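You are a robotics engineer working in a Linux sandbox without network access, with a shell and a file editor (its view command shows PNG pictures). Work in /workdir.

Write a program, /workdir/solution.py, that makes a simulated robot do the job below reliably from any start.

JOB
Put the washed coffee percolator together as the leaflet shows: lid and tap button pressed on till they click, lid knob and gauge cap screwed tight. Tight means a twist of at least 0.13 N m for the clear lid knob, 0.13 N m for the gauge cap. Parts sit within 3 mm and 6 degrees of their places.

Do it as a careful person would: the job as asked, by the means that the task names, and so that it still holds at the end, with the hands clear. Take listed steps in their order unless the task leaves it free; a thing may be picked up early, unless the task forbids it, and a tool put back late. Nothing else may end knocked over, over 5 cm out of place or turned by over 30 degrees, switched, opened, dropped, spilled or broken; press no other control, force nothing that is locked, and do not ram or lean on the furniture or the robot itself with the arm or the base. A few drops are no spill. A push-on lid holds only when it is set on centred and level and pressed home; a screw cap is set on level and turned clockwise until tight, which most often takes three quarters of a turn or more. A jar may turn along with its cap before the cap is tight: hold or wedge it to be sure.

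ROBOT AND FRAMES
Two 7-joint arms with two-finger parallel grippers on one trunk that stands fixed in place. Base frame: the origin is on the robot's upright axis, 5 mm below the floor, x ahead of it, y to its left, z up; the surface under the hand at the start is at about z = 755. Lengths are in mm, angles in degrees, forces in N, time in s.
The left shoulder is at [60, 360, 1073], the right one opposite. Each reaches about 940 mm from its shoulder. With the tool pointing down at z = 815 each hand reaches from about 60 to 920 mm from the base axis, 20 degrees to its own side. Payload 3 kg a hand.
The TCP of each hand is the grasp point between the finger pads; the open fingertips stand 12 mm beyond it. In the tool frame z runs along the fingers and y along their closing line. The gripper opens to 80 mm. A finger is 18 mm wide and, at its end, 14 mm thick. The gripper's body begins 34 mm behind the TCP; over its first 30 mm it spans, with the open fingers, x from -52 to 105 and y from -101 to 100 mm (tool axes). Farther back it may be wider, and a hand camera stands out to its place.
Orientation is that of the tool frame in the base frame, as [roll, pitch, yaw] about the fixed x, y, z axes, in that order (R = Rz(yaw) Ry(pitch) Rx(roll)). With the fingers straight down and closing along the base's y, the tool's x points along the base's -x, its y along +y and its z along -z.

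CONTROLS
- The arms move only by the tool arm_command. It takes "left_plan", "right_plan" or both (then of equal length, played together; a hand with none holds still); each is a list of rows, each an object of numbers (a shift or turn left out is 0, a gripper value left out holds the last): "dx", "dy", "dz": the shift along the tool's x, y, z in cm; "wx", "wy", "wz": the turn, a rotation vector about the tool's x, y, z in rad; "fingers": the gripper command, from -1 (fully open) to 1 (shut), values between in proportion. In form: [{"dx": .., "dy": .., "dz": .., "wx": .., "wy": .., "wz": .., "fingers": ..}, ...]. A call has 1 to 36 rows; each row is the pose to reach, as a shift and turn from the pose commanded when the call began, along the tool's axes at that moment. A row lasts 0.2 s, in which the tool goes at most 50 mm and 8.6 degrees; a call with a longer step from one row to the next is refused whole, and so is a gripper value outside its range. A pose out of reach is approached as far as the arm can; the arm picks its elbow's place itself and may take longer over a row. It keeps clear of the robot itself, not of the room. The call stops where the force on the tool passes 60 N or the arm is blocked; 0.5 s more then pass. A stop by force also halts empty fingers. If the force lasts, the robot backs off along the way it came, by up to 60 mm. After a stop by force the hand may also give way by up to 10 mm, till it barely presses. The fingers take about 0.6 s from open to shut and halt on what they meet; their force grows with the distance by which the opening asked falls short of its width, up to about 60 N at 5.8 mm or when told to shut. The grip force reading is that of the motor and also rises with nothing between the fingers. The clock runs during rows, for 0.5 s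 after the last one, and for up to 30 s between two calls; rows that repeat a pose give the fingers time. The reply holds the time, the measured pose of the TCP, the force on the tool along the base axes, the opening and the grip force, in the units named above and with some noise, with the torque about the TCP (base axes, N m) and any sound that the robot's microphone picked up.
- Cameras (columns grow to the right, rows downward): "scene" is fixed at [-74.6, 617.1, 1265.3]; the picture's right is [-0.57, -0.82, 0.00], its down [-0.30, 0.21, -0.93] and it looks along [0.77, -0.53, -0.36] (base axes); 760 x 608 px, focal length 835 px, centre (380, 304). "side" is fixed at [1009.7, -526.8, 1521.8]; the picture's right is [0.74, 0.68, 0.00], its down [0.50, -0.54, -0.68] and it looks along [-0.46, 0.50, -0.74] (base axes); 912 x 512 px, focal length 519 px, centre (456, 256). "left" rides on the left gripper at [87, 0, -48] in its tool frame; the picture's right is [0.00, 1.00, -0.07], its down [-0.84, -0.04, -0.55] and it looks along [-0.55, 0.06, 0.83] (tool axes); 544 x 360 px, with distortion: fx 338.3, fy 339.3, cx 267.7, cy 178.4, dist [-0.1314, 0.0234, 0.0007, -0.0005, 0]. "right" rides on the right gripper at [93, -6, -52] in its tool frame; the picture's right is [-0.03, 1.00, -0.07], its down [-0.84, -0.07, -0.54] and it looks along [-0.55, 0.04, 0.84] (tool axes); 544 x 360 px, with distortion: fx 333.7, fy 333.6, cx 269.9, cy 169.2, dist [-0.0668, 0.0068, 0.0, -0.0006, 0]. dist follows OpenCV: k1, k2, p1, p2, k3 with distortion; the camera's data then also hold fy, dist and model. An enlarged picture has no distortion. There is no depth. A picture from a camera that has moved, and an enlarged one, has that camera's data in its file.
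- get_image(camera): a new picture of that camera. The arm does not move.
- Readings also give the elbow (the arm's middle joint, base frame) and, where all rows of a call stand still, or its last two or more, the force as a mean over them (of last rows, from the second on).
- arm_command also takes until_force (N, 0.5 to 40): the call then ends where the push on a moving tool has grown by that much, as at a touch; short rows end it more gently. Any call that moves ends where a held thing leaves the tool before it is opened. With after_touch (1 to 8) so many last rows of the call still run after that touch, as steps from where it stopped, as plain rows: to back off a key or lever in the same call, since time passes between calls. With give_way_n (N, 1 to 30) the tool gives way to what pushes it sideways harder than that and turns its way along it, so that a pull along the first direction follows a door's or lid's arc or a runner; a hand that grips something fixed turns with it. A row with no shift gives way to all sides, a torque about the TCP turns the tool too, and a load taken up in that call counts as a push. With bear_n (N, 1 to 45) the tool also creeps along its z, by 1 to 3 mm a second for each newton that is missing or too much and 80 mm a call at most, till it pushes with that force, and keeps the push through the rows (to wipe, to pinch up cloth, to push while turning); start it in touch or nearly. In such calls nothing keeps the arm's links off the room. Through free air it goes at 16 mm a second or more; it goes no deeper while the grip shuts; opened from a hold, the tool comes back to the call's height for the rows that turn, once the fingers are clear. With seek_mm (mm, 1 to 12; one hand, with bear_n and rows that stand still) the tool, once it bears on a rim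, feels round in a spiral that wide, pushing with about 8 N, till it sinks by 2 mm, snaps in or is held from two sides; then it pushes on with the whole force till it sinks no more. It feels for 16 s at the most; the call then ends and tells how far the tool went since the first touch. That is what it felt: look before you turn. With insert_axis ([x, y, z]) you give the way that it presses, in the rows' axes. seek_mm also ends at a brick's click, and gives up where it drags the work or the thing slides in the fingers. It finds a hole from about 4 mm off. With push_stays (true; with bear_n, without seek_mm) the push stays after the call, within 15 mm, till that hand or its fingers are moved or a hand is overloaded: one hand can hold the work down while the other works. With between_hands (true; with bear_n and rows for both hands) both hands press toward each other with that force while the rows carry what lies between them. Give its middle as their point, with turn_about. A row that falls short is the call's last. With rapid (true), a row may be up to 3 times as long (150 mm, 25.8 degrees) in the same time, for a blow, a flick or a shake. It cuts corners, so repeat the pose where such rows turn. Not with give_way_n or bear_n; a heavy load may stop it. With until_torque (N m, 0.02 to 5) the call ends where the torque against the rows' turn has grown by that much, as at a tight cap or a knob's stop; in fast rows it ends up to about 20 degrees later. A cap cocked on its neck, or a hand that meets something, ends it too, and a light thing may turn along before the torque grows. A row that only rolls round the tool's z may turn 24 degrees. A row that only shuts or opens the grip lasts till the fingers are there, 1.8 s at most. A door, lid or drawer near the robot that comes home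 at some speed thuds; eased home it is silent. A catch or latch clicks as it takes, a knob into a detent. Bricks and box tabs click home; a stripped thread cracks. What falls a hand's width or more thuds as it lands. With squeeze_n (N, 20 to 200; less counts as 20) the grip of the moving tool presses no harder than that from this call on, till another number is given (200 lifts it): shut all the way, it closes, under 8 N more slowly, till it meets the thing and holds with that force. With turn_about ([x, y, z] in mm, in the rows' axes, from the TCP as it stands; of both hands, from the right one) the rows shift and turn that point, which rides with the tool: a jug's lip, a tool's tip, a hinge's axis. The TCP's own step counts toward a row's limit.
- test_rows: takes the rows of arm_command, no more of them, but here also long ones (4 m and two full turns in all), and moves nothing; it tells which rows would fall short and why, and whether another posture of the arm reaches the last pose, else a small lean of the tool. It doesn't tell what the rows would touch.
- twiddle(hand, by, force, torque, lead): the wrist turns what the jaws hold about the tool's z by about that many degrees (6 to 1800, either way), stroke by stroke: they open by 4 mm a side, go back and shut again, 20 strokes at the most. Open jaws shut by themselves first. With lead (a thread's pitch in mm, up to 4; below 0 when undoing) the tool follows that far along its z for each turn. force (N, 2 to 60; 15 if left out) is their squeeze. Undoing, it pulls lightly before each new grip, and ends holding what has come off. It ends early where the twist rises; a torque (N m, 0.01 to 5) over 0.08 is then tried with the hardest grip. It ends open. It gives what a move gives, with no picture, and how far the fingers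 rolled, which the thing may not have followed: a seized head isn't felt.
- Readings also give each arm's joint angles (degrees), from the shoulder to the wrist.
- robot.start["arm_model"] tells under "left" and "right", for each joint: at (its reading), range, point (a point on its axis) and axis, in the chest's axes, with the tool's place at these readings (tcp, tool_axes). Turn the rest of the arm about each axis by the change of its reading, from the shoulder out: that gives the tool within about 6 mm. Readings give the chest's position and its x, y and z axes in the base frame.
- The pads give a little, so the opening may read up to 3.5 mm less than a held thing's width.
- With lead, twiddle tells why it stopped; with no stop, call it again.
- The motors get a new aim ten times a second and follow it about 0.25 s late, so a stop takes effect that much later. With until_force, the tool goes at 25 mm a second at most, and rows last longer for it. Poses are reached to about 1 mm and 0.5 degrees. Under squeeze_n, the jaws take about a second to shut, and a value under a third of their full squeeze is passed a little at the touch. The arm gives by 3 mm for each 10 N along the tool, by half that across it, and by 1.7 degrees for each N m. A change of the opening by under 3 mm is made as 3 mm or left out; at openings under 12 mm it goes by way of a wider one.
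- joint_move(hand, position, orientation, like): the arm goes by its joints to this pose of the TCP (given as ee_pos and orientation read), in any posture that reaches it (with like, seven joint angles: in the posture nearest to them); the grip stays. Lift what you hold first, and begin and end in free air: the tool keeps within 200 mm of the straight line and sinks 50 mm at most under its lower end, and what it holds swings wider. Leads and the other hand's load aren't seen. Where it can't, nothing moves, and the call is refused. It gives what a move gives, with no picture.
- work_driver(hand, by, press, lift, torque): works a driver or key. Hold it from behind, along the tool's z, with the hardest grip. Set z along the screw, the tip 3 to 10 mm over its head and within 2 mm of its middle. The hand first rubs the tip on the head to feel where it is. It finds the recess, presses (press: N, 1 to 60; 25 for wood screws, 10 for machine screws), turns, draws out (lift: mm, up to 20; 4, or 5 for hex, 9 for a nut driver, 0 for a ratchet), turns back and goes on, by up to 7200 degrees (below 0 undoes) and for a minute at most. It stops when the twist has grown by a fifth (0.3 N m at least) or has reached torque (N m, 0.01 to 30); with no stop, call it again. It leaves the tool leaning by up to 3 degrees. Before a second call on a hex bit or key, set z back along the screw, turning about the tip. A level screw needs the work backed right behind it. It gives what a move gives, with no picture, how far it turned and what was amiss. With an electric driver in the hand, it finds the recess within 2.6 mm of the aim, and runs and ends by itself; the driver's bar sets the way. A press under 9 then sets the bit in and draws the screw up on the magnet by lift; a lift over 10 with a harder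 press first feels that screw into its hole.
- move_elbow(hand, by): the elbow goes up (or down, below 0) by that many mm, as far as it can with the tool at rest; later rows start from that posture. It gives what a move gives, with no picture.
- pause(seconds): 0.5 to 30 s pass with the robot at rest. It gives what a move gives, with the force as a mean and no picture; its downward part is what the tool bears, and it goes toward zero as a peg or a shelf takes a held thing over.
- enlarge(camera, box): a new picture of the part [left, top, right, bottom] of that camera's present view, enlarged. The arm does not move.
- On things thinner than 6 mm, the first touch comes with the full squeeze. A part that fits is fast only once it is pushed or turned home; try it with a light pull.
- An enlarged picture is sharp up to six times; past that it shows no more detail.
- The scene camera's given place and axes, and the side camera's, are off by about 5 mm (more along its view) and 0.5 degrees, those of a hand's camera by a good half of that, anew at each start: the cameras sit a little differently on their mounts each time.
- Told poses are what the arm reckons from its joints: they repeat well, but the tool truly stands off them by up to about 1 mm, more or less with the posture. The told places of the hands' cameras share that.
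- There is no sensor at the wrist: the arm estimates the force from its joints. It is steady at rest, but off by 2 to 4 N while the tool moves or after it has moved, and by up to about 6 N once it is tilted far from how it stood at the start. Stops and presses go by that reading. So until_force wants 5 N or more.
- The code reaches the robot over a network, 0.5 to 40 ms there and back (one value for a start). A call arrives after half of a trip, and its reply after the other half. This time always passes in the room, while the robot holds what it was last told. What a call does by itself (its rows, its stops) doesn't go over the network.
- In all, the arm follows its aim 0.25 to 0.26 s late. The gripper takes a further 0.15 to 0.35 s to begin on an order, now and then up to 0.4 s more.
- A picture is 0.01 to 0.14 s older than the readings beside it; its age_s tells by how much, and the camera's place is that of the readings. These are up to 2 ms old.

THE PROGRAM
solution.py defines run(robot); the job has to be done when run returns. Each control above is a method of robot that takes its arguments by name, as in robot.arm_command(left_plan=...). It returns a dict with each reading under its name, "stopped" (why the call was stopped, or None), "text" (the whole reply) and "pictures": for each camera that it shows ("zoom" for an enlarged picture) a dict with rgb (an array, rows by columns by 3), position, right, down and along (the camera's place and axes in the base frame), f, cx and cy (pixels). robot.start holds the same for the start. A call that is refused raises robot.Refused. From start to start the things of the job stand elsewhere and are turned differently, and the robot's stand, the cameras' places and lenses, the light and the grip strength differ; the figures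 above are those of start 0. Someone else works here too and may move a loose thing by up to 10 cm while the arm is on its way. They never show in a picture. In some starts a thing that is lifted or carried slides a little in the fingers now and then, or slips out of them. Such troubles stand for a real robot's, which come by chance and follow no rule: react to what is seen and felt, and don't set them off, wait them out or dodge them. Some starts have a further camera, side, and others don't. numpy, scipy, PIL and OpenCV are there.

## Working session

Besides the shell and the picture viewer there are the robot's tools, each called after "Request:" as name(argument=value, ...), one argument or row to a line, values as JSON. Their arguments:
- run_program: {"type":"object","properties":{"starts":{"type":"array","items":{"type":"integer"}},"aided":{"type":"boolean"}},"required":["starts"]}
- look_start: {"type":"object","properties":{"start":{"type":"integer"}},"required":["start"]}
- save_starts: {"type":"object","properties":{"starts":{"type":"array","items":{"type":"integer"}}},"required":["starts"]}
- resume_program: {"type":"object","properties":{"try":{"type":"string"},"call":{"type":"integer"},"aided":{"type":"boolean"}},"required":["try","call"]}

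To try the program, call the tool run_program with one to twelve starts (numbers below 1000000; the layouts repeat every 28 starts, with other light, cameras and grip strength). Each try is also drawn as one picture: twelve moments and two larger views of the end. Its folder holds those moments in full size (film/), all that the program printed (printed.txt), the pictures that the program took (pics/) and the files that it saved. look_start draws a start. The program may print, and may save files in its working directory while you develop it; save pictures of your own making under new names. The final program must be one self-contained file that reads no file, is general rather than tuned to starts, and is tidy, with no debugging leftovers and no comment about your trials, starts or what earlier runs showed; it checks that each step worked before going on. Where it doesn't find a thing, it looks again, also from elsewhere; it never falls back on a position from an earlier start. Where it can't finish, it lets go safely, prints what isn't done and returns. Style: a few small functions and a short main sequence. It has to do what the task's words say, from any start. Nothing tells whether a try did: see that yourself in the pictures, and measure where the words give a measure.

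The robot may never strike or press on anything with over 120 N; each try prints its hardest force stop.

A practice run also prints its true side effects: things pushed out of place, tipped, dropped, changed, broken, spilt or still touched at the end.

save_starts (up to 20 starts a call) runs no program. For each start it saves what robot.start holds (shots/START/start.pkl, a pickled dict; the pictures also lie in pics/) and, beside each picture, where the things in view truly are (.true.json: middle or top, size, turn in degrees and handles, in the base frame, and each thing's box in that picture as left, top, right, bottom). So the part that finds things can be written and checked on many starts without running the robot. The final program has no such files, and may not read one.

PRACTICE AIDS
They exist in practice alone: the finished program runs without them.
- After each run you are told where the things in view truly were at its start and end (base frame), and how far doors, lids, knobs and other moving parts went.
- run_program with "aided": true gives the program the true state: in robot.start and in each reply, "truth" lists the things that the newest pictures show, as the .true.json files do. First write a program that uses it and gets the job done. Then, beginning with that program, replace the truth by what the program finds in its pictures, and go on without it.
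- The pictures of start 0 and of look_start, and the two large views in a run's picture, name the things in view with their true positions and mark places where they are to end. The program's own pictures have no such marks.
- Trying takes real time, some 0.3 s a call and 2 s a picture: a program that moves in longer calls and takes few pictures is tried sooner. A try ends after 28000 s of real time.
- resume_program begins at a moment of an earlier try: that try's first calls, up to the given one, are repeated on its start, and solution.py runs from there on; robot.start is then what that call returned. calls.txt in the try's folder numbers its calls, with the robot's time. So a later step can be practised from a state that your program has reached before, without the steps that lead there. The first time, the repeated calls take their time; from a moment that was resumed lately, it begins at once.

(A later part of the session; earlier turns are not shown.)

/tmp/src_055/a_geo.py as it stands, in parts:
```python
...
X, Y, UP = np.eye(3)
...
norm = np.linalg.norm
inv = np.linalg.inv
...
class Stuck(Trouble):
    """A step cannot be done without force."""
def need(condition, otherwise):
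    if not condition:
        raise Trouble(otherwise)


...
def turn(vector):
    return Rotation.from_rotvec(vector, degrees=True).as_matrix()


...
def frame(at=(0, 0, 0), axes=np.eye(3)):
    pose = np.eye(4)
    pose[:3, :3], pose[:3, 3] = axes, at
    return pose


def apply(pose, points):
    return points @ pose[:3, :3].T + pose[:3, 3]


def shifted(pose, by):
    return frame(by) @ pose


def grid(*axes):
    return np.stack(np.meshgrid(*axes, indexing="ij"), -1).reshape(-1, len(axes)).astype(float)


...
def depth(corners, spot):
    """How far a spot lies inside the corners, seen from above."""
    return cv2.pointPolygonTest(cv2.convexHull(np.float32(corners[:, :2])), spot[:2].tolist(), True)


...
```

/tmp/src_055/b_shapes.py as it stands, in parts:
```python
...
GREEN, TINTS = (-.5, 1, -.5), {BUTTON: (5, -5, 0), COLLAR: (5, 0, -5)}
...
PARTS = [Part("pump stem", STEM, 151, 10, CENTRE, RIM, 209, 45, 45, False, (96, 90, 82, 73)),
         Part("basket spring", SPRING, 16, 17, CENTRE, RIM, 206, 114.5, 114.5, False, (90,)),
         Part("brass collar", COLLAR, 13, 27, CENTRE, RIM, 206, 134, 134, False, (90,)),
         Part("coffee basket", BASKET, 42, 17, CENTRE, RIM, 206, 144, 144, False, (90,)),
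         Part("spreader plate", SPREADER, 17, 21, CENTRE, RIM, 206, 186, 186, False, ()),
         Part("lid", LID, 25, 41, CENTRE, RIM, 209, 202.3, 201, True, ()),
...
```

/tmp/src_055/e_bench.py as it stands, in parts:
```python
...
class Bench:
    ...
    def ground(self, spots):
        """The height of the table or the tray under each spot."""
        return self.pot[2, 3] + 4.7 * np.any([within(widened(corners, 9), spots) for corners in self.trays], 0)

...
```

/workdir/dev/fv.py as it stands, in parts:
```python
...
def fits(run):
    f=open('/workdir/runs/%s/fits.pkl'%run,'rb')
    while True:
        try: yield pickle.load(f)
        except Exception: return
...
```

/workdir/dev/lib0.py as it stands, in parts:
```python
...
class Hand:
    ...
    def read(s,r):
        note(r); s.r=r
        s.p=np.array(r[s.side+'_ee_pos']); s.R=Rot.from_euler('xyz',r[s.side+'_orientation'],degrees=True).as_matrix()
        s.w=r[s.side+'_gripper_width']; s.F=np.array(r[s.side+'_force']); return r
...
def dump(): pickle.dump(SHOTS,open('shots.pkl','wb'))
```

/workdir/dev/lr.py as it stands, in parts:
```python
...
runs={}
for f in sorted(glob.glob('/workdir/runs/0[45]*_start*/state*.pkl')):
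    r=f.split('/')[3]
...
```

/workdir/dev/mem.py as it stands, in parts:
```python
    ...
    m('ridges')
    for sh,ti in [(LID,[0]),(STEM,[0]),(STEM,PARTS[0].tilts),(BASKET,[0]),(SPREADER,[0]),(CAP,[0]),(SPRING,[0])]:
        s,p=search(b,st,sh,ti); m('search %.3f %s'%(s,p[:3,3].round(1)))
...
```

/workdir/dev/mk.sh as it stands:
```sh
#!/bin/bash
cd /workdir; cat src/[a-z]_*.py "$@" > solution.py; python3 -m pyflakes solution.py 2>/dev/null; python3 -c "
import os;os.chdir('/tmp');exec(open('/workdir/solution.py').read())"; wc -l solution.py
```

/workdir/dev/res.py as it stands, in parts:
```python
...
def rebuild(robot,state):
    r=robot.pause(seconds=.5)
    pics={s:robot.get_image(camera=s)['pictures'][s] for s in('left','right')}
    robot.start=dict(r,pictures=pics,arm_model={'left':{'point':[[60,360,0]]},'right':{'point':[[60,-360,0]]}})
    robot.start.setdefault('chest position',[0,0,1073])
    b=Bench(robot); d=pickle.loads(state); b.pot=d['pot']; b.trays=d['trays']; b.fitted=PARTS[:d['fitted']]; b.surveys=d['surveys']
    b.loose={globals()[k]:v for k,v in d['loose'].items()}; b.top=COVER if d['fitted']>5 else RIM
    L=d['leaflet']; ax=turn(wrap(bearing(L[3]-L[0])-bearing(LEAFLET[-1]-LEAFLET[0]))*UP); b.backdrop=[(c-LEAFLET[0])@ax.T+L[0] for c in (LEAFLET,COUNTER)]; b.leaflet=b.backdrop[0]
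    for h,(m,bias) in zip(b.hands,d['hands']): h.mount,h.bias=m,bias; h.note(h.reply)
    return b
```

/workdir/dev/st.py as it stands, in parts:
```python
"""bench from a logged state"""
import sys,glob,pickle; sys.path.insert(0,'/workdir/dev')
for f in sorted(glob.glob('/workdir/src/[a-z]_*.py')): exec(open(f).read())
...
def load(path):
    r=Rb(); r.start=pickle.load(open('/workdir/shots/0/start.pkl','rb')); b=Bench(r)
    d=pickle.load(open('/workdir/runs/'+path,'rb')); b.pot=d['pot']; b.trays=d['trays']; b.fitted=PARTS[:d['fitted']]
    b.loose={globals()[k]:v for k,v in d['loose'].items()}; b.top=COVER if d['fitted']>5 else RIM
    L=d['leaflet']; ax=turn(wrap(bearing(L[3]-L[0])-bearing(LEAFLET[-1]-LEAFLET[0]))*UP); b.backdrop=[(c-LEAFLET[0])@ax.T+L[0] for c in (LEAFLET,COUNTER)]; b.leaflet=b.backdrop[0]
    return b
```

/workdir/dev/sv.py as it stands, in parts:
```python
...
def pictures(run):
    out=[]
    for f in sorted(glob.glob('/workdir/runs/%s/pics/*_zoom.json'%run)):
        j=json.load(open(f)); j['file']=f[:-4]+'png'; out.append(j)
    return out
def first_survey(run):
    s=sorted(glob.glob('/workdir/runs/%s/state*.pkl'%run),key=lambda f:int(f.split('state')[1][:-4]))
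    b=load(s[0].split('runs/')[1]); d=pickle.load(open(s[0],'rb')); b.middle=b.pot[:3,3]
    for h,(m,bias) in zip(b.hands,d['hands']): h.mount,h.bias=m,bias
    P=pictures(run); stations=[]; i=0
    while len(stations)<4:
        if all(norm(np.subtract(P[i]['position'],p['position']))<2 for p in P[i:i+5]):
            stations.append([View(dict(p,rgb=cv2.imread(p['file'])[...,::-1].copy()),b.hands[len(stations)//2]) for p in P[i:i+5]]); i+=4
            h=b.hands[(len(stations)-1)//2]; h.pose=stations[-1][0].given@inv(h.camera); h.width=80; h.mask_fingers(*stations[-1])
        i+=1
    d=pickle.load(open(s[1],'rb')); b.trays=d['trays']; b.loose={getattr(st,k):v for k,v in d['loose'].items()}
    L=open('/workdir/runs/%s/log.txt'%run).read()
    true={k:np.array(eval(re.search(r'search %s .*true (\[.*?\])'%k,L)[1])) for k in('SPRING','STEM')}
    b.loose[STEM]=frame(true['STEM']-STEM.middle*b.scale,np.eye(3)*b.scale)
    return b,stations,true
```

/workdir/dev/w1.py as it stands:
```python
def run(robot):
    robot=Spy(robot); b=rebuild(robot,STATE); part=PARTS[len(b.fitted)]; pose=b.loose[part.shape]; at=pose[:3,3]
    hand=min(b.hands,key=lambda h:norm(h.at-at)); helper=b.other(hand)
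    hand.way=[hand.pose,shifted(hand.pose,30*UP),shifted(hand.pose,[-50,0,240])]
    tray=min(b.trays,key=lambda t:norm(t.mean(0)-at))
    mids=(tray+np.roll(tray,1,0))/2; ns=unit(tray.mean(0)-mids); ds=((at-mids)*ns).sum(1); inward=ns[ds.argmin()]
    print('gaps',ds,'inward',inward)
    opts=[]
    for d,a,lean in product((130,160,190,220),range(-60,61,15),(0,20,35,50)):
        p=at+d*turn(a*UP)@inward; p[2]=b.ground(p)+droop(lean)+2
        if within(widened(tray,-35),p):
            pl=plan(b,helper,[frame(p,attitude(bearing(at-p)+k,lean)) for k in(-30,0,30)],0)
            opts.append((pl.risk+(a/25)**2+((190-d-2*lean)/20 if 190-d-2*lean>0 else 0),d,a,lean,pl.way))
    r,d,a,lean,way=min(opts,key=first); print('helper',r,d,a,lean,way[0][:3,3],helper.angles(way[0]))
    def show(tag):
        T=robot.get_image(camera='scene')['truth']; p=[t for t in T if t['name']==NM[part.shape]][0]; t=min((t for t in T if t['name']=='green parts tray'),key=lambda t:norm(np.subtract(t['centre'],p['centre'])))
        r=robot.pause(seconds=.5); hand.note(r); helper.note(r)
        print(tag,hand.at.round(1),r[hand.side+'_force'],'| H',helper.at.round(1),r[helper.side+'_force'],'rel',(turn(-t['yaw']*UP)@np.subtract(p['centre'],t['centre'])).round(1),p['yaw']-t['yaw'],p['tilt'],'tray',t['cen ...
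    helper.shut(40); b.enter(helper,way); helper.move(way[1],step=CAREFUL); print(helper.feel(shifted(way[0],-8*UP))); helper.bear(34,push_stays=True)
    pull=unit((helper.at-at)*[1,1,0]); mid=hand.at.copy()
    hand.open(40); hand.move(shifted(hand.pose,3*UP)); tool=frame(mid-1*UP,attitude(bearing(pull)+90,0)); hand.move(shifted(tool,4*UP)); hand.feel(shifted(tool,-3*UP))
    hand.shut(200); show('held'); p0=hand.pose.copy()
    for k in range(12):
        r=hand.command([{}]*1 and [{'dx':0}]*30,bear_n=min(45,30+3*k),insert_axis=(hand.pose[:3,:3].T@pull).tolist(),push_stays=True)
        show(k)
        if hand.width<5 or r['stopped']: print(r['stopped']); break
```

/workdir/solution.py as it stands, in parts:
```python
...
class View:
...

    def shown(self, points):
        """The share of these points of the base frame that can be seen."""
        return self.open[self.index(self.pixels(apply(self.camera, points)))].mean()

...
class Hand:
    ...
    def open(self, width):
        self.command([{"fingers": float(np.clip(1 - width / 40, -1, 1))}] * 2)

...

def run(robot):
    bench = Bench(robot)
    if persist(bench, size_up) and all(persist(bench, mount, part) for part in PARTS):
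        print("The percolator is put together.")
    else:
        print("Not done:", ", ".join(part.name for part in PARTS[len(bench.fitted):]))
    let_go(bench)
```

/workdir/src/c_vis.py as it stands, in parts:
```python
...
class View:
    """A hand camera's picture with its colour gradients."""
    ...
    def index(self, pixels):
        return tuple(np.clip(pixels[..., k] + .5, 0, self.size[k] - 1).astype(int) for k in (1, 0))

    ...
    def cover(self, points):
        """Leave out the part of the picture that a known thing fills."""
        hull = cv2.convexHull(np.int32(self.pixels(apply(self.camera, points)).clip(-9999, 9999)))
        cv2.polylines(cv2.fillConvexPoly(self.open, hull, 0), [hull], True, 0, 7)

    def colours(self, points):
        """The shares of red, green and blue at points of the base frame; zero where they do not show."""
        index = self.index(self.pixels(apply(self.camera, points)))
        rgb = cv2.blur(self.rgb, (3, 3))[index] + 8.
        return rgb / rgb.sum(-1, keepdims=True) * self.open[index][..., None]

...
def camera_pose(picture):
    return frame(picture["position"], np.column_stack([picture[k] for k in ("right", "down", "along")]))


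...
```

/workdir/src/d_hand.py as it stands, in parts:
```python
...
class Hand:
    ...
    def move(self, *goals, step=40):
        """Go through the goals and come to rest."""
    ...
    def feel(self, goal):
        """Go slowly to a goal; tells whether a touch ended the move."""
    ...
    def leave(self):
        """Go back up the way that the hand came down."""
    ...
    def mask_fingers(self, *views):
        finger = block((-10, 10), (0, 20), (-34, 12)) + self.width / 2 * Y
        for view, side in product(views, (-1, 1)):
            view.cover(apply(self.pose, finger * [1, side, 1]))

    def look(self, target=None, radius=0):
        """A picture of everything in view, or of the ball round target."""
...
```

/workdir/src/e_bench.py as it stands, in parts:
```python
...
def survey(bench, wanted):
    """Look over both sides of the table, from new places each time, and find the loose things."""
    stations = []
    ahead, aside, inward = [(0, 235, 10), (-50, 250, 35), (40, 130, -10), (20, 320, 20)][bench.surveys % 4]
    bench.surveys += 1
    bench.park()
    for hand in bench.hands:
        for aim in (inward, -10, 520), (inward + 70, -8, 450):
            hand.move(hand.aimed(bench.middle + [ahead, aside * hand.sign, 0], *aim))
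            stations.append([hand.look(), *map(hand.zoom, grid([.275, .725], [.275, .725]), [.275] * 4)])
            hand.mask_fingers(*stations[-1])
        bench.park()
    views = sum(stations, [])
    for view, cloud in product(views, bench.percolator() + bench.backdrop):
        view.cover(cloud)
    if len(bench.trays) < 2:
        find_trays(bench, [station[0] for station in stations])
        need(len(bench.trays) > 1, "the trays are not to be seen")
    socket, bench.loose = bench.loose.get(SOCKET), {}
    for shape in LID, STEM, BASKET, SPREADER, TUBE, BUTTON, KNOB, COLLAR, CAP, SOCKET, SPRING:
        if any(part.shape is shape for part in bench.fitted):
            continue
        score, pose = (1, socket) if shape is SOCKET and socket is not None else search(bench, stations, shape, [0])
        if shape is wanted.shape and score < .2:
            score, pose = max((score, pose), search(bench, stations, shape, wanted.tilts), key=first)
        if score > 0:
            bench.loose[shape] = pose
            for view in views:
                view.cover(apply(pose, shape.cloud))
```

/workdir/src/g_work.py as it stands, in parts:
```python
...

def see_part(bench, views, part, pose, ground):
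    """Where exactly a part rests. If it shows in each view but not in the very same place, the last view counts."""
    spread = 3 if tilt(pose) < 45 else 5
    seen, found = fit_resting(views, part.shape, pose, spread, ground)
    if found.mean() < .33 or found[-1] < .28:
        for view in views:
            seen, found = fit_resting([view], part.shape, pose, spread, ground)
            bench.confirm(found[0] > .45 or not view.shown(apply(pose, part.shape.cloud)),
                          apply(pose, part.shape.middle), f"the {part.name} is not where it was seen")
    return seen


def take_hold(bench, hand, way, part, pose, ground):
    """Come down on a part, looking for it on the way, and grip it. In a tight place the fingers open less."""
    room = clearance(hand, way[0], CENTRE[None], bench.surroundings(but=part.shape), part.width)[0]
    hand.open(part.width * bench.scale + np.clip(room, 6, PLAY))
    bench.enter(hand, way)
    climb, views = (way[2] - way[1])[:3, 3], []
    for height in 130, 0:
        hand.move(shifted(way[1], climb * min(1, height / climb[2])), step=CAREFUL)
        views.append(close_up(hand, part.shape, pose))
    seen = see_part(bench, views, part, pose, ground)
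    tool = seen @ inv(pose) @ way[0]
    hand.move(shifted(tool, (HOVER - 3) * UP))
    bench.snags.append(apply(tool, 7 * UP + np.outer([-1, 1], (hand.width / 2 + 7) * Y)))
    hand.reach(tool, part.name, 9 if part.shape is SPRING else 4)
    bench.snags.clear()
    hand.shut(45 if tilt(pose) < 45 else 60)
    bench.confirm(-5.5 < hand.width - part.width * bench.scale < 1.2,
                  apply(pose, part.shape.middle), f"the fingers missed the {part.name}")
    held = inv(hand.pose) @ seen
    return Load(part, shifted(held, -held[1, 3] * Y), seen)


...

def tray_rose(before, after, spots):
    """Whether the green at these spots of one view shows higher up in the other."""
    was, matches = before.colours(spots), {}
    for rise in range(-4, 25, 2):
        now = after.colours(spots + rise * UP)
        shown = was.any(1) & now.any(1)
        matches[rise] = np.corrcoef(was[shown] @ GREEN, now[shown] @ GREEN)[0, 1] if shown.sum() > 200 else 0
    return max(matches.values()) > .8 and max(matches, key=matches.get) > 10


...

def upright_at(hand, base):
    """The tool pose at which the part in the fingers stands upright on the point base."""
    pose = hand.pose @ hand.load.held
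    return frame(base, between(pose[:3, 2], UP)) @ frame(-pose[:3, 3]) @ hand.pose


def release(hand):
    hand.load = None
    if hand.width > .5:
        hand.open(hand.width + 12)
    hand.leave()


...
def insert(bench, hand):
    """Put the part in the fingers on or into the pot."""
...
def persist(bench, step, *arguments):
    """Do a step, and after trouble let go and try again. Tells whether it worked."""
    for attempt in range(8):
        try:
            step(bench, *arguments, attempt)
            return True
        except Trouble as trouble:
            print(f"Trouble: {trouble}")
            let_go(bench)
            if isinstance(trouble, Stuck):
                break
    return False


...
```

View /tmp/a.png

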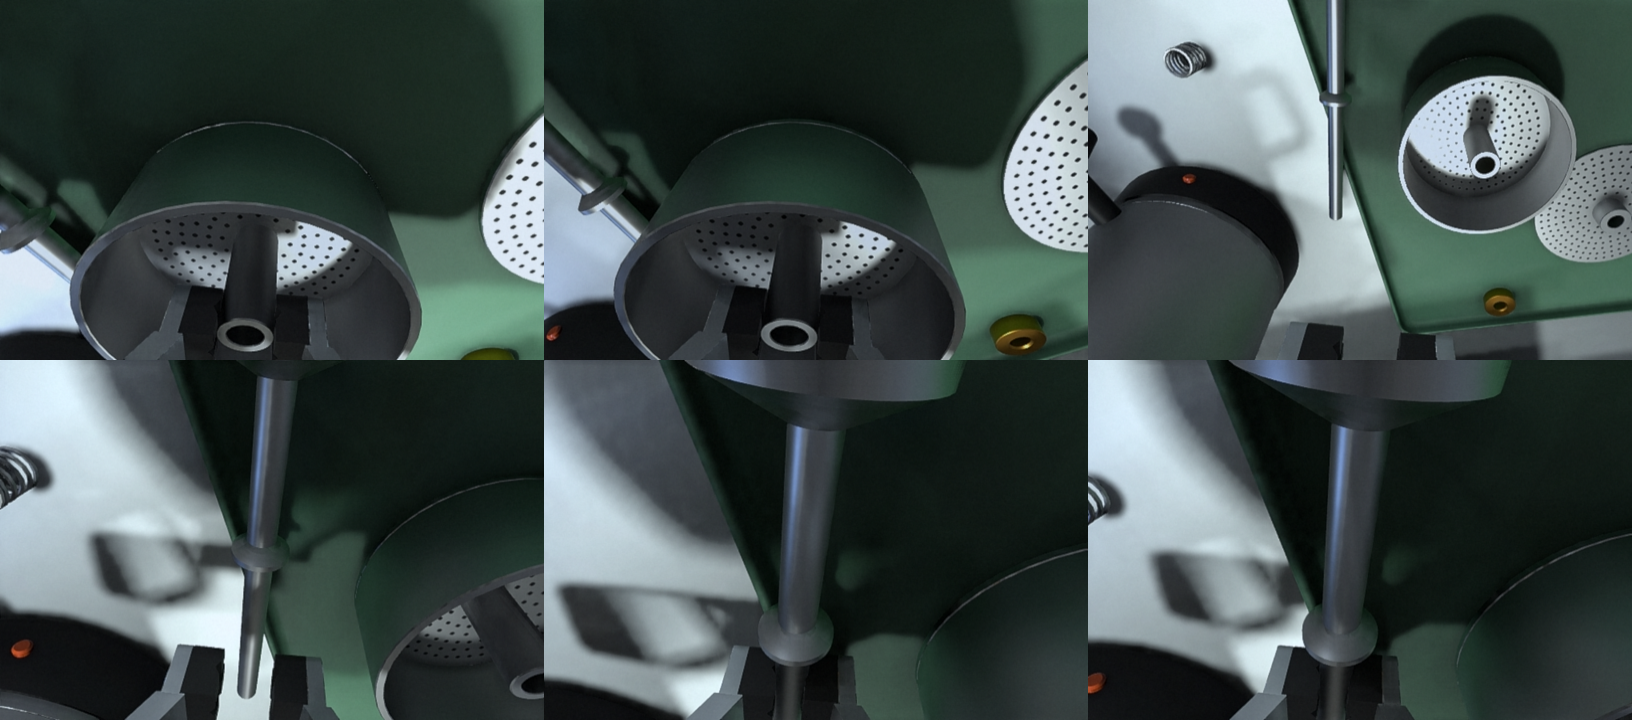

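View /workdir/runs/057_start242/film.png

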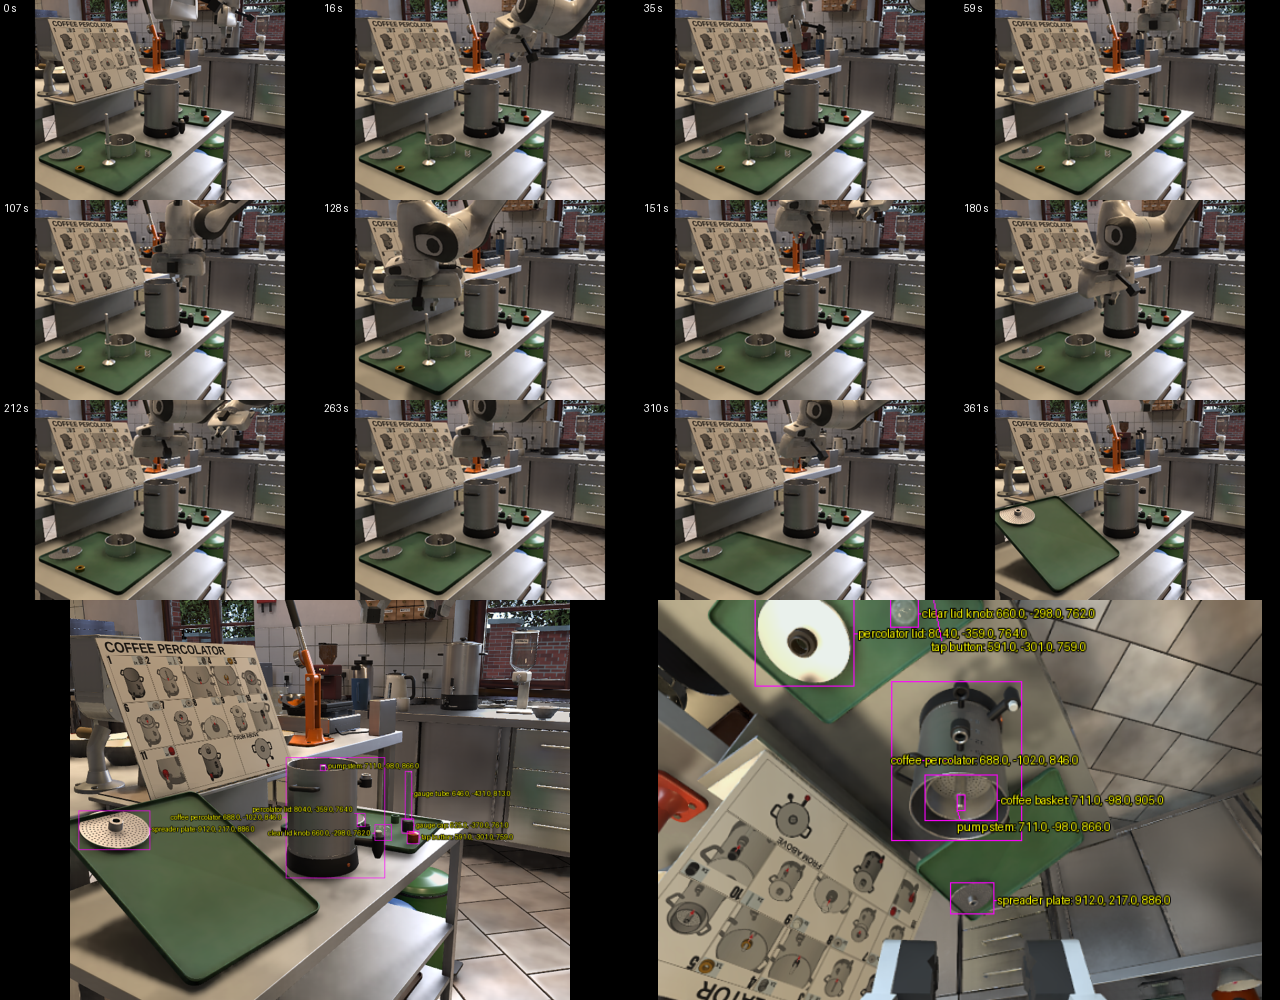

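```bash
cd /workdir && for r in 028_start12 030_start12 031_start12 032_start12 034_start12 035_start18 038_start3 039_start3 040_start3; do echo "=== $r"; python3 - <<E
s=open('runs/$r/solution.py').read(); t=s[s.rindex('def run('):]
print('\n'.join(l[:210] for l in t.split('\n') if not l.strip().startswith(('def show','def rep','T=','print','opts','pl=','if within','r=robot.pause','mids','tray=','for d,a','p=at','r,d,a')))[-900:])
E
done; ls runs | grep -E "^0(2[4-9]|3[0-9]|4[0-4])" | tr '\n' ' '
```

```text
=== 028_start12
def run(robot):
    b=rebuild(Spy(robot),STATE); h=b.hands[0]; p0=h.pose.copy(); c=np.array([743.5,213,0])
    rep(0)
    for k in range(3):
        h.move(*[frame(c+(3+5*k+2*i)*UP,turn(a*UP))@frame(-c)@p0 for i,a in enumerate((15,-15,0))]); rep(k)

=== 030_start12
def run(robot):
    b=rebuild(Spy(robot),STATE); h=b.hands[0]; p0=h.pose.copy(); c=np.array([743.5,213,757])
    for ax,angles in ((heading(-105),(14,-14,0)),(p0[:3,1],(-18,12,0))):
        for a in angles:
            h.move(frame(c+3*UP,turn(a*ax))@frame(-c)@p0); rep(a)
    h.move(shifted(p0,15*UP)); rep('up')

=== 031_start12
def run(robot):
    b=rebuild(Spy(robot),STATE); h,o=b.hands; p0=h.pose.copy()
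    g=frame([612,250,762],attitude(40,35)); o.shut(40); o.move(shifted(g,np.array([-110,-110,330]))); o.move(shifted(g,30*UP),step=15); o.feel(shifted(g,-10*UP)); o.bear(40,push_stays=True); rep('held')
    h.shut(200)
    for z in (8,16,24,32,45):
        h.command(h.rows(h.line([shifted(p0,z*UP)],3))); rep(z)

=== 032_start12
def run(robot):
    b=rebuild(Spy(robot),STATE); h,o=b.hands; p0=h.pose.copy()
    g=frame([612,250,762],attitude(40,35)); o.shut(40); o.move(shifted(g,np.array([-110,-110,330]))); o.move(shifted(g,30*UP),step=15); o.feel(shifted(g,-10*UP)); o.bear(45,push_stays=True); rep('held')
    h.shut(200); c=np.array([743.5,213,0])
    for a in (-20,-40,0):
        h.command(h.rows(h.line([frame(c,turn(a*UP))@frame(-c)@p0],3))); rep(a)
    for z in (4,8,14):
        h.command(h.rows(h.line([shifted(p0,z*heading(-15))],3))); rep(z)

=== 034_start12
def run(robot):
    b=rebuild(Spy(robot),STATE); h,o=b.hands; p0=h.pose.copy()
    g=frame([612,275,762],attitude(40,35)); o.shut(40); o.move(shifted(g,np.array([-110,-110,330]))); o.move(shifted(g,30*UP),step=15); o.feel(shifted(g,-10*UP)); o.bear(45,push_stays=True); rep('held')
    h.shut(200)
    for z in (4,8,12,18,26,36):
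        h.command(h.rows(h.line([shifted(p0,z*heading(-25))],3))); rep(z)

=== 035_start18
def run(robot):
    b=rebuild(Spy(robot),STATE); h,o=b.hands; p0=h.pose.copy()
    g=frame([650,150,756],attitude(55,45)); o.shut(40); o.move(shifted(g,np.array([-110,-110,280]))); o.move(shifted(g,30*UP),step=15); o.feel(shifted(g,-10*UP)); o.bear(45,push_stays=True); rep('held')
    h.shut(200)
    for z in (8,16,26,36):
        h.command(h.rows(h.line([shifted(p0,z*heading(193))],3))); rep(z)

=== 038_start3
t.shape]; at=pose[:3,3]
    hand=min(b.hands,key=lambda h:norm(h.at-at)); helper=b.other(hand)
    hand.way=[hand.pose,shifted(hand.pose,30*UP),shifted(hand.pose,[-50,0,240])]
        r=robot.get_image(camera='scene'); T=[(t['name'][:9],t['centre'],t.get('tilt'),t.get('yaw')) for t in r['truth'] if t['name'] in(NM[part.shape],'green parts tray')]
    helper.shut(40); b.enter(helper,way); helper.move(way[1],step=CAREFUL); print(helper.feel(shifted(way[0],-8*UP))); helper.bear(45,push_stays=True)
    hand.shut(60); show('held')
    pull=unit((way[0][:3,3]-at)*[1,1,0])
    for k in range(14):
        hand.command(hand.rows([shifted(hand.pose,s*3*pull) for s in(.33,.66,1,1)]))
        F=hand.reply[hand.side+'_force']; print(k,hand.at,F,hand.reply[hand.side+'_ft_torque'],hand.width,hand.reply['stopped'])
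        if k%4==3: show('')
        if norm(F)>52 or hand.width<5: break
    show('end')

=== 039_start3
t.shape]; at=pose[:3,3]
    hand=min(b.hands,key=lambda h:norm(h.at-at)); helper=b.other(hand)
    hand.way=[hand.pose,shifted(hand.pose,30*UP),shifted(hand.pose,[-50,0,240])]
        r=robot.get_image(camera='scene'); T=[(t['name'][:9],t['centre'],t.get('tilt'),t.get('yaw')) for t in r['truth'] if t['name'] in(NM[part.shape],'green parts tray')]
    helper.shut(40); b.enter(helper,way); helper.move(way[1],step=CAREFUL); print(helper.feel(shifted(way[0],-8*UP))); helper.bear(45,push_stays=True)
    hand.shut(60); show('held')
    pull=unit((way[0][:3,3]-at)*[1,1,0])
    for k in range(14):
        hand.command(hand.rows([shifted(hand.pose,s*3*pull) for s in(.33,.66,1,1)]))
        F=hand.reply[hand.side+'_force']; print(k,hand.at,F,hand.reply[hand.side+'_ft_torque'],hand.width,hand.reply['stopped'])
        if k%4==3: show('')
        if norm(F)>52 or hand.width<5: break
    show('end')

=== 040_start3
def run(robot):
    robot=Spy(robot); b=rebuild(robot,STATE); part=PARTS[len(b.fitted)]; pose=b.loose[part.shape]; at=pose[:3,3]
    hand=min(b.hands,key=lambda h:norm(h.at-at))
        r=robot.get_image(camera='scene'); T=[(t['name'][:9],t['centre'],t.get('tilt'),t.get('yaw')) for t in r['truth'] if t['name'] in(NM[part.shape],'green parts tray')]
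    hand.open(28); hand.move(shifted(hand.pose,40*UP))
    out=heading(85); tip=at+42.5*out; tip[2]=755
    axes=min((attitude(-5,0,r) for r in(13,-13)),key=lambda a:(a[:,1]*np.sign(a[:,1]@out))[2])
    tool=frame(tip-12*axes[:,2],axes)
    hand.move(shifted(tool,40*UP),shifted(tool,20*UP),step=15); print(hand.feel(shifted(tool,-3*UP))); show('down')
    hand.shut(200); show('shut')
    for k in range(3): robot.pause(seconds=10); show('wait')
    for k in range(4): hand.open(hand.width+5); hand.shut(200); print(hand.width)
    show('end')

024_start0 024_start12 024_start20 024_start24 024_start25 024_start6 025_start24 026_start0 026_start1 026_start12 026_start20 026_start25 026_start6 027_start0 028_start12 030_start12 031_start12 032_start12 033_start10 033_start18 033_start28 033_start34 033_start57 033_start8 034_start12 035_start18 036_start18 037_start14 037_start3 037_start4 037_start5 037_start7 037_start9 038_start3 039_start3 040_start3 041_start3 042_start3 043_start3 044_start8 
```

```bash
cd /workdir && ls runs/057_start242/film; python3 - <<'E'
import cv2,glob,numpy as np
f=sorted(glob.glob('runs/057_start242/film/*.png'))
P=lambda n:cv2.resize(cv2.imread('runs/057_start242/pics/%03d_zoom.png'%n),(544,360))
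import re
n=[int(re.findall(r'(\d+)_zoom',x)[0]) for x in sorted(glob.glob('runs/057_start242/pics/*_zoom.png'))]
print(n[-45:])
a=[P(k) for k in (229,230,234,236,245,247)]
cv2.imwrite('/tmp/a.png',np.vstack([np.hstack(a[:3]),np.hstack(a[3:])]))
E
grep -n enlarge runs/057_start242/calls.txt | tail -32 | awk '{printf "%s ",$1}'
```

```text
00_0s.png
01_16s.png
02_35s.png
03_59s.png
04_107s.png
05_128s.png
06_151s.png
07_180s.png
08_212s.png
09_263s.png
10_310s.png
11_361s.png
[157, 159, 160, 165, 167, 182, 183, 184, 194, 196, 197, 201, 204, 215, 216, 217, 227, 229, 230, 234, 236, 245, 247, 251, 252, 255, 256, 257, 258, 259, 261, 262, 263, 264, 265, 268, 269, 270, 271, 272, 274, 275, 276, 277, 278]
184:184 185:185 186:186 195:195 197:197 198:198 202:202 204:204 212:212 214:214 218:218 219:219 221:221 222:222 223:223 224:224 225:225 227:227 228:228 229:229 230:230 231:231 234:234 235:235 236:236 237:237 238:238 240:240 241:241 242:242 243:243 244:244 
```

View /tmp/a.png

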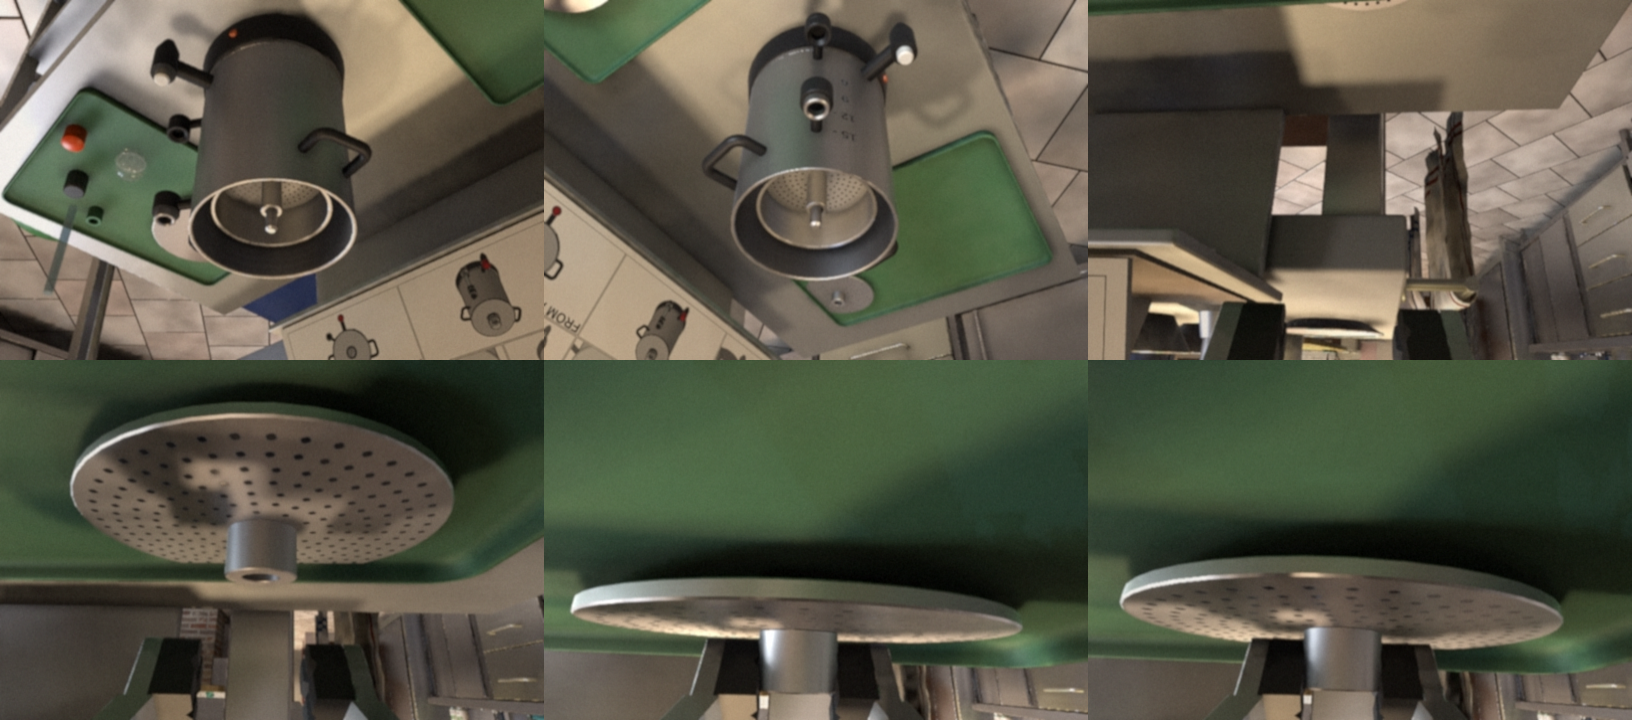

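```bash
cd /workdir && cat dev/st.py; cat > dev/lifts.py <<'E'
import sys; sys.path.insert(0,'/workdir/dev')
from sv import *
import st
out=[]
MAN={'056_start227':('SPREADER',[813,248,765],0,0),'056_start232':('COLLAR',[265,49,757],0,0),'057_start236':('SPRING',[745,214,763],0,0),'057_start242':('SPREADER',[904,211,758],0,0),'057_start239':('STEM',[479,276,772],92,-19)}
for d in sorted(glob.glob('/workdir/runs/0[45]*')):
    r=os.path.basename(d)
    if int(r[:3])<48 or not(r in MAN or os.path.exists(d+'/fits.pkl')): continue
    P=pictures(r); pairs=[(a,b) for a,b in zip(P,P[1:]) if a['f']<380 and b['f']<380 and norm(np.subtract(b['position'],a['position'])-20*UP)<4]
    if not pairs: continue
    if r in MAN:
        n,c,t,y=MAN[r]; sh=getattr(st,n); F=[(n,frame(c,turn(y*UP)@turn(t*Y))@frame(-sh.middle))]; pairs=pairs[-1:]; hands=[(np.eye(4),np.zeros(3))]*2
        lay=int(r.split('start')[1])%28
        S=sorted((f for f in glob.glob('/workdir/runs/0[45]*/state*.pkl') if int(f.split('start')[1].split('/')[0])%28==lay and len(pickle.load(open(f,'rb'))['trays'])>1))
        D=pickle.load(open(S[-1],'rb'))
    else:
        F=[]; f=open(d+'/fits.pkl','rb')
        try:
            while 1:
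                e=pickle.load(f)
                if e[1] in('see_part','take_hold'): F.append((e[2],e[7]))
        except Exception: pass
        S=sorted(glob.glob(d+'/state*.pkl'),key=lambda f:int(f.split('state')[1][:-4])); D=pickle.load(open(S[-1],'rb')); hands=D['hands']
        if len(D['trays'])<2: continue
    b=load(S[-1].split('runs/')[1])
    for a,c in pairs:
        side=int(abs(a['cy']-169)<abs(a['cy']-178.4)); h=b.hands[side]
        tool=[shifted(camera_pose(p)@inv(h.camera),hands[side][1]) for p in(a,c)]
        n,pose=min(F,key=lambda e:norm(apply(e[1],getattr(st,e[0]).cloud)-tool[0][:3,3],axis=1).min())
        out.append(dict(run=r,shape=n,taken=pose,pics=(a,c),tools=tool,side=side,hand=hands[side],trays=D['trays'],pot=D['pot']))
pickle.dump(out,open('/tmp/lifts.pkl','wb')); print(len(out))
E
OMP_NUM_THREADS=1 python3 dev/lifts.py; cat runs/057_start239/pics/127_zoom.json; cat runs/057_start239/pics/000_left.json 2>/dev/null | head -c 500
```

```text
"""bench from a logged state"""
import sys,glob,pickle; sys.path.insert(0,'/workdir/dev')
for f in sorted(glob.glob('/workdir/src/[a-z]_*.py')): exec(open(f).read())
np.set_printoptions(precision=1, suppress=True, linewidth=200)
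class Rb: pass
def load(path):
    r=Rb(); r.start=pickle.load(open('/workdir/shots/0/start.pkl','rb')); b=Bench(r)
    d=pickle.load(open('/workdir/runs/'+path,'rb')); b.pot=d['pot']; b.trays=d['trays']; b.fitted=PARTS[:d['fitted']]
    b.loose={globals()[k]:v for k,v in d['loose'].items()}; b.top=COVER if d['fitted']>5 else RIM
    L=d['leaflet']; ax=turn(wrap(bearing(L[3]-L[0])-bearing(LEAFLET[-1]-LEAFLET[0]))*UP); b.backdrop=[(c-LEAFLET[0])@ax.T+L[0] for c in (LEAFLET,COUNTER)]; b.leaflet=b.backdrop[0]
    return b
126
{"position": [405.3, 300.5, 831.6], "right": [0.1899, 0.9811, -0.0361], "down": [0.8244, -0.1394, 0.5485], "along": [0.5331, -0.1339, -0.8353], "f": 328.2, "cx": 273.7, "cy": 182.5, "age_s": 0.091}{"position": [419.3, 306.9, 1155.4], "right": [-0.1008, 0.9943, -0.035], "down": [0.8169, 0.1027, 0.5676], "along": [0.568, 0.0287, -0.8225], "f": 362.4, "cx": 273.6, "cy": 184.4, "fy": 360.4, "dist": [-0.1005, 0.0137, -0.0018, 0.0, 0], "model": "radial", "age_s": 0.096}
```

```bash
cd /workdir && python3 - <<'E'
p='dev/lifts.py'; s=open(p).read()
s=s.replace("side=int(abs(a['cy']-169)<abs(a['cy']-178.4))","side=int(abs(a['f']-P[1]['f'])+abs(a['cy']-P[1]['cy'])<abs(a['f']-P[0]['f'])+abs(a['cy']-P[0]['cy']))")
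open(p,'w').write(s)
E
OMP_NUM_THREADS=1 python3 dev/lifts.py; cat > dev/lift2.py <<'E'
import sys; sys.path.insert(0,'/workdir/dev')
from sv import *
import st
b=load('054_start155/state30.pkl'); np.set_printoptions(precision=2)
def cases():
    for e in pickle.load(open('/tmp/lifts.pkl','rb')):
        h=b.hands[e['side']]; h.mount,h.bias=e['hand']; sh=getattr(st,e['shape']); part=[p for p in PARTS if p.shape is sh][0]; h.width=part.width
        V=[]
        for p,t in zip(e['pics'],e['tools']):
            v=View(dict(p,rgb=cv2.imread(p['file'])[...,::-1].copy()),h); h.pose=t; h.mask_fingers(v); v.cover(apply(t@inv(e['tools'][0])@e['taken'],sh.cloud)); V.append(v)
        lay=int(e['run'].split('start')[1])%28
        yield e,V,(lay,e['shape']) in((3,'SPREADER'),(18,'SPREADER'),(8,'COLLAR'),(12,'SPRING'))
if __name__=='__main__':
    R=[]
    for e,(A,B),stuck in cases():
        spots=e['taken'][:3,3]*[1,1,0]+grid(range(-120,121,3),range(-120,121,3),[e['pot'][2,3]+11])
        was=A.colours(spots); E={}
        for rise in range(-4,25,2):
            now=B.colours(spots+rise*UP); ok=was.any(1)&now.any(1); E[rise]=1-np.corrcoef(was[ok]@GREEN,now[ok]@GREEN)[0,1] if ok.sum()>200 else 1
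        lo=min(E[r] for r in E if r<=6); hi=min(E[r] for r in E if r>=12)
        old=tray_rose(A,B,e['taken'][:3,3]+grid(range(-90,91,3),range(-90,91,3),[5]))
        R.append((lo/hi,e['run'],e['shape'],'STUCK'*stuck,'old %d best %d lo %.3f hi %.3f'%(old,min(E,key=E.get),lo,hi)))
    R.sort(reverse=True)
    for i,r in enumerate(R):
        if i<22 or r[3]: print('%.2f'%r[0],*r[1:])
E
OMP_NUM_THREADS=1 python3 dev/lift2.py
```

```text
126
19.93 048_start18 SPREADER STUCK old 1 best 20 lo 0.591 hi 0.030
14.50 048_start18 SPREADER STUCK old 1 best 18 lo 0.885 hi 0.061
14.03 048_start3 SPREADER STUCK old 1 best 20 lo 0.585 hi 0.042
11.01 048_start18 SPREADER STUCK old 1 best 20 lo 0.414 hi 0.038
9.07 051_start18 SPREADER STUCK old 1 best 20 lo 0.884 hi 0.097
5.33 056_start232 COLLAR STUCK old 1 best 16 lo 0.541 hi 0.102
4.95 048_start19 SPRING  old 1 best 24 lo 0.349 hi 0.071
4.75 048_start12 SPRING STUCK old 1 best 20 lo 0.277 hi 0.058
3.92 052_start12 SPRING STUCK old 1 best 20 lo 0.438 hi 0.112
3.32 057_start242 SPREADER STUCK old 1 best 22 lo 0.909 hi 0.273
3.12 057_start236 SPRING STUCK old 1 best 20 lo 0.483 hi 0.155
3.11 057_start239 STEM  old 1 best 16 lo 0.091 hi 0.029
1.95 054_start146 STEM  old 0 best 18 lo 0.184 hi 0.095
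1.94 048_start8 COLLAR STUCK old 1 best 18 lo 0.056 hi 0.029
1.71 051_start8 COLLAR STUCK old 1 best 16 lo 0.109 hi 0.063
1.60 048_start3 SPREADER STUCK old 1 best 12 lo 0.313 hi 0.195
1.60 056_start227 SPREADER STUCK old 1 best 20 lo 0.099 hi 0.062
1.21 053_start141 SPREADER  old 0 best 14 lo 0.446 hi 0.369
0.96 048_start19 BASKET  old 1 best 6 lo 0.068 hi 0.071
0.92 053_start153 LID  old 0 best -4 lo 1.000 hi 1.092
0.77 048_start22 COLLAR  old 0 best -4 lo 0.609 hi 0.795
0.72 048_start22 SPREADER  old 0 best 0 lo 0.537 hi 0.744
```

```bash
cd /workdir && cat > /tmp/e.py <<'E'
import sys,re; sys.path.insert(0,'dev'); from sub import sub
s=open('src/g_work.py').read()
old=s[s.index('def tray_rose'):s.index('def upright_at')]
sub('g',old,'''def tray_moved(before, after, spots):
    """Whether the tray's green has left or reached many of these spots between two views."""
    colours = np.array([view.colours(spots) for view in (before, after)])
    green = colours[:, colours.any(2).all(0)] @ GREEN
    return ((green.min(0) < .04) & (np.ptp(green, axis=0) > .08)).sum() > 40


def try_lifting(hand, before):
    """Raise the part to where the view before was taken, and put it back if the tray comes up with it."""
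    part, held, taken = hand.load
    hand.move(hand.way[1], step=10)
    after = hand.look()
    hand.mask_fingers(after)
    for pose in taken, hand.pose @ held:
        after.cover(apply(pose, part.shape.cloud))
    if tray_moved(before, after, taken[:3, 3] + grid(range(-180, 181, 3), range(-180, 181, 3), [5])):
        hand.feel(taken @ inv(held))
        release(hand)
        raise Stuck(f"the {part.name} is stuck fast in the tray's rim")


def pick(bench, part, planned):
    """Take a loose part and lift it into free air."""
    (risk, hand, way), pose = planned, bench.loose[part.shape]
    need(risk < 25, f"the {part.name} cannot be reached safely")
    hand.load, view = take_hold(bench, hand, way, part, pose, bench.ground(pose[:3, 3]))
    del bench.loose[part.shape]
    hand.move(shifted(hand.pose, 20 * UP), step=10)
    if any(abs(depth(corners, pose[:3, 3])) < part.shape.radius + 15 for corners in bench.trays):
        try_lifting(hand, view)
    hand.leave()
    return hand


''')
sub('g','''    """Come down on a part, looking for it on the way, and grip it. In a tight place the fingers open less."""
''','''    """Come down on a part, looking for it on the way, and grip it. In a tight place the fingers open less.

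    Returns the load and the view from just above it.
    """
''')
sub('g','''    seen = see_part(bench, views, part, pose, ground)
''','''    seen = see_part(bench, views, part, pose, ground)
    hand.mask_fingers(views[-1])
''')
sub('g','''-held[1, 3] * Y), seen)
''','''-held[1, 3] * Y), seen), views[-1]
''')
sub('g','if isinstance(trouble, Stuck):','if attempt and isinstance(trouble, Stuck):')
sub('e','if shape is wanted.shape and score < .2:','if shape is wanted.shape and wanted.tilts and score < .2:')
E
python3 /tmp/e.py; dev/mk.sh; cat > dev/lift3.py <<'E'
import sys; sys.path.insert(0,'/workdir/dev')
from lift2 import *
R=[]
for e,(A,B),stuck in cases():
    P=pictures(e['run']); i=[p['file'] for p in P].index(e['pics'][0]['file']); p=P[i-1]; h=B.hand
    V=View(dict(p,rgb=cv2.imread(p['file'])[...,::-1].copy()),h); h.pose=shifted(camera_pose(p)@inv(h.camera),h.bias); h.width+=12; h.mask_fingers(V)
    B.cover(apply(e['taken'],getattr(st,e['shape']).cloud)); V.cover(apply(e['taken'],getattr(st,e['shape']).cloud))
    spots=e['taken'][:3,3]+grid(range(-180,181,3),range(-180,181,3),[5])
    c=np.array([v.colours(spots) for v in(V,B)]); g=c[:,c.any(2).all(0)]@GREEN
    ch=lambda a,b:int(((g.min(0)<a)&(np.ptp(g,axis=0)>b)).sum())
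    R.append((ch(.04,.08),e['run'],e['shape'],'STUCK'*stuck,ch(.06,.07),ch(.06,.1),ch(1,.1),'n',g.shape[1],'green',np.percentile(g[0],[5,95]) if g.size else'','dpos',np.subtract(p['position'],e['pics'][1]['position']).round(),(V.rgb*(.5+.5*V.open[...,None]),B.rgb*(.5+.5*B.open[...,None]))))
R.sort(key=first,reverse=True)
for i,r in enumerate(R):
    if i<22 or r[3]: print(*r[:-1])
T=[cv2.resize(np.uint8(im[...,::-1]),(300,200)) for r in [r for r in R if r[3]][-6:]+[r for r in R if not r[3]][:6] for im in r[-1]]
cv2.imwrite('/tmp/a.png',np.vstack([np.hstack(T[6*i:6*i+6]) for i in range(4)]))
E
OMP_NUM_THREADS=1 python3 dev/lift3.py
```

```text
1448 solution.py
1252 052_start12 SPRING STUCK 1435 507 507 n 4496 green [-0.02  0.1 ] dpos [ 1. -0. 10.]
1014 057_start242 SPREADER STUCK 1189 193 193 n 1934 green [-0.01  0.1 ] dpos [ 1. -0. 11.]
842 048_start18 SPREADER STUCK 1152 55 55 n 3645 green [-0.02  0.07] dpos [-1.  0. 11.]
707 056_start232 COLLAR STUCK 884 101 101 n 4288 green [0.   0.11] dpos [-0.  0. 15.]
636 051_start18 SPREADER STUCK 1077 22 22 n 2273 green [-0.03  0.07] dpos [2. 1. 9.]
600 057_start236 SPRING STUCK 965 157 157 n 4504 green [-0.01  0.09] dpos [ 3.  1. 11.]
579 048_start18 SPREADER STUCK 1092 25 25 n 2254 green [-0.03  0.07] dpos [ 1. -2. 11.]
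491 048_start12 SPRING STUCK 595 183 183 n 3392 green [-0.02  0.1 ] dpos [ 2. -0.  9.]
356 048_start3 SPREADER STUCK 578 7 7 n 4362 green [-0.02  0.09] dpos [ 1.  1. 12.]
346 048_start3 SPREADER STUCK 416 16 16 n 1428 green [-0.02  0.08] dpos [ 0. -2.  9.]
290 048_start18 SPREADER STUCK 530 40 40 n 3308 green [-0.02  0.08] dpos [ 1. -1. 10.]
245 048_start19 SPRING  247 205 205 n 1917 green [-0.    0.14] dpos [-9.  0. 10.]
124 048_start17 BUTTON  191 35 35 n 5033 green [-0.02  0.11] dpos [-1.  0.  8.]
113 048_start8 SPRING  118 101 101 n 4055 green [-0.02  0.13] dpos [ 1. -1. 10.]
101 051_start8 SPRING  103 88 88 n 4048 green [-0.01  0.13] dpos [ 2.  0. 12.]
94 048_start22 COLLAR  126 19 19 n 1662 green [0.02 0.11] dpos [ 1.  0. 11.]
83 048_start8 COLLAR STUCK 109 48 48 n 3678 green [-0.01  0.12] dpos [ 3.  3. 16.]
66 049_start27 COLLAR  139 0 0 n 4090 green [-0.02  0.07] dpos [-0. -1. 11.]
65 048_start22 KNOB  88 29 29 n 2219 green [0.01 0.11] dpos [-0. -0.  8.]
54 053_start150 BUTTON  92 14 14 n 5476 green [-0.02  0.12] dpos [-0.  1. 11.]
53 051_start8 COLLAR STUCK 83 27 27 n 2413 green [-0.01  0.12] dpos [-4. -7. -0.]
53 054_start146 STEM  57 27 27 n 1051 green [0.   0.12] dpos [-2. -1. 11.]
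4 056_start227 SPREADER STUCK 11 1 1 n 1650 green [0.02 0.11] dpos [ 1.  1. 10.]
```

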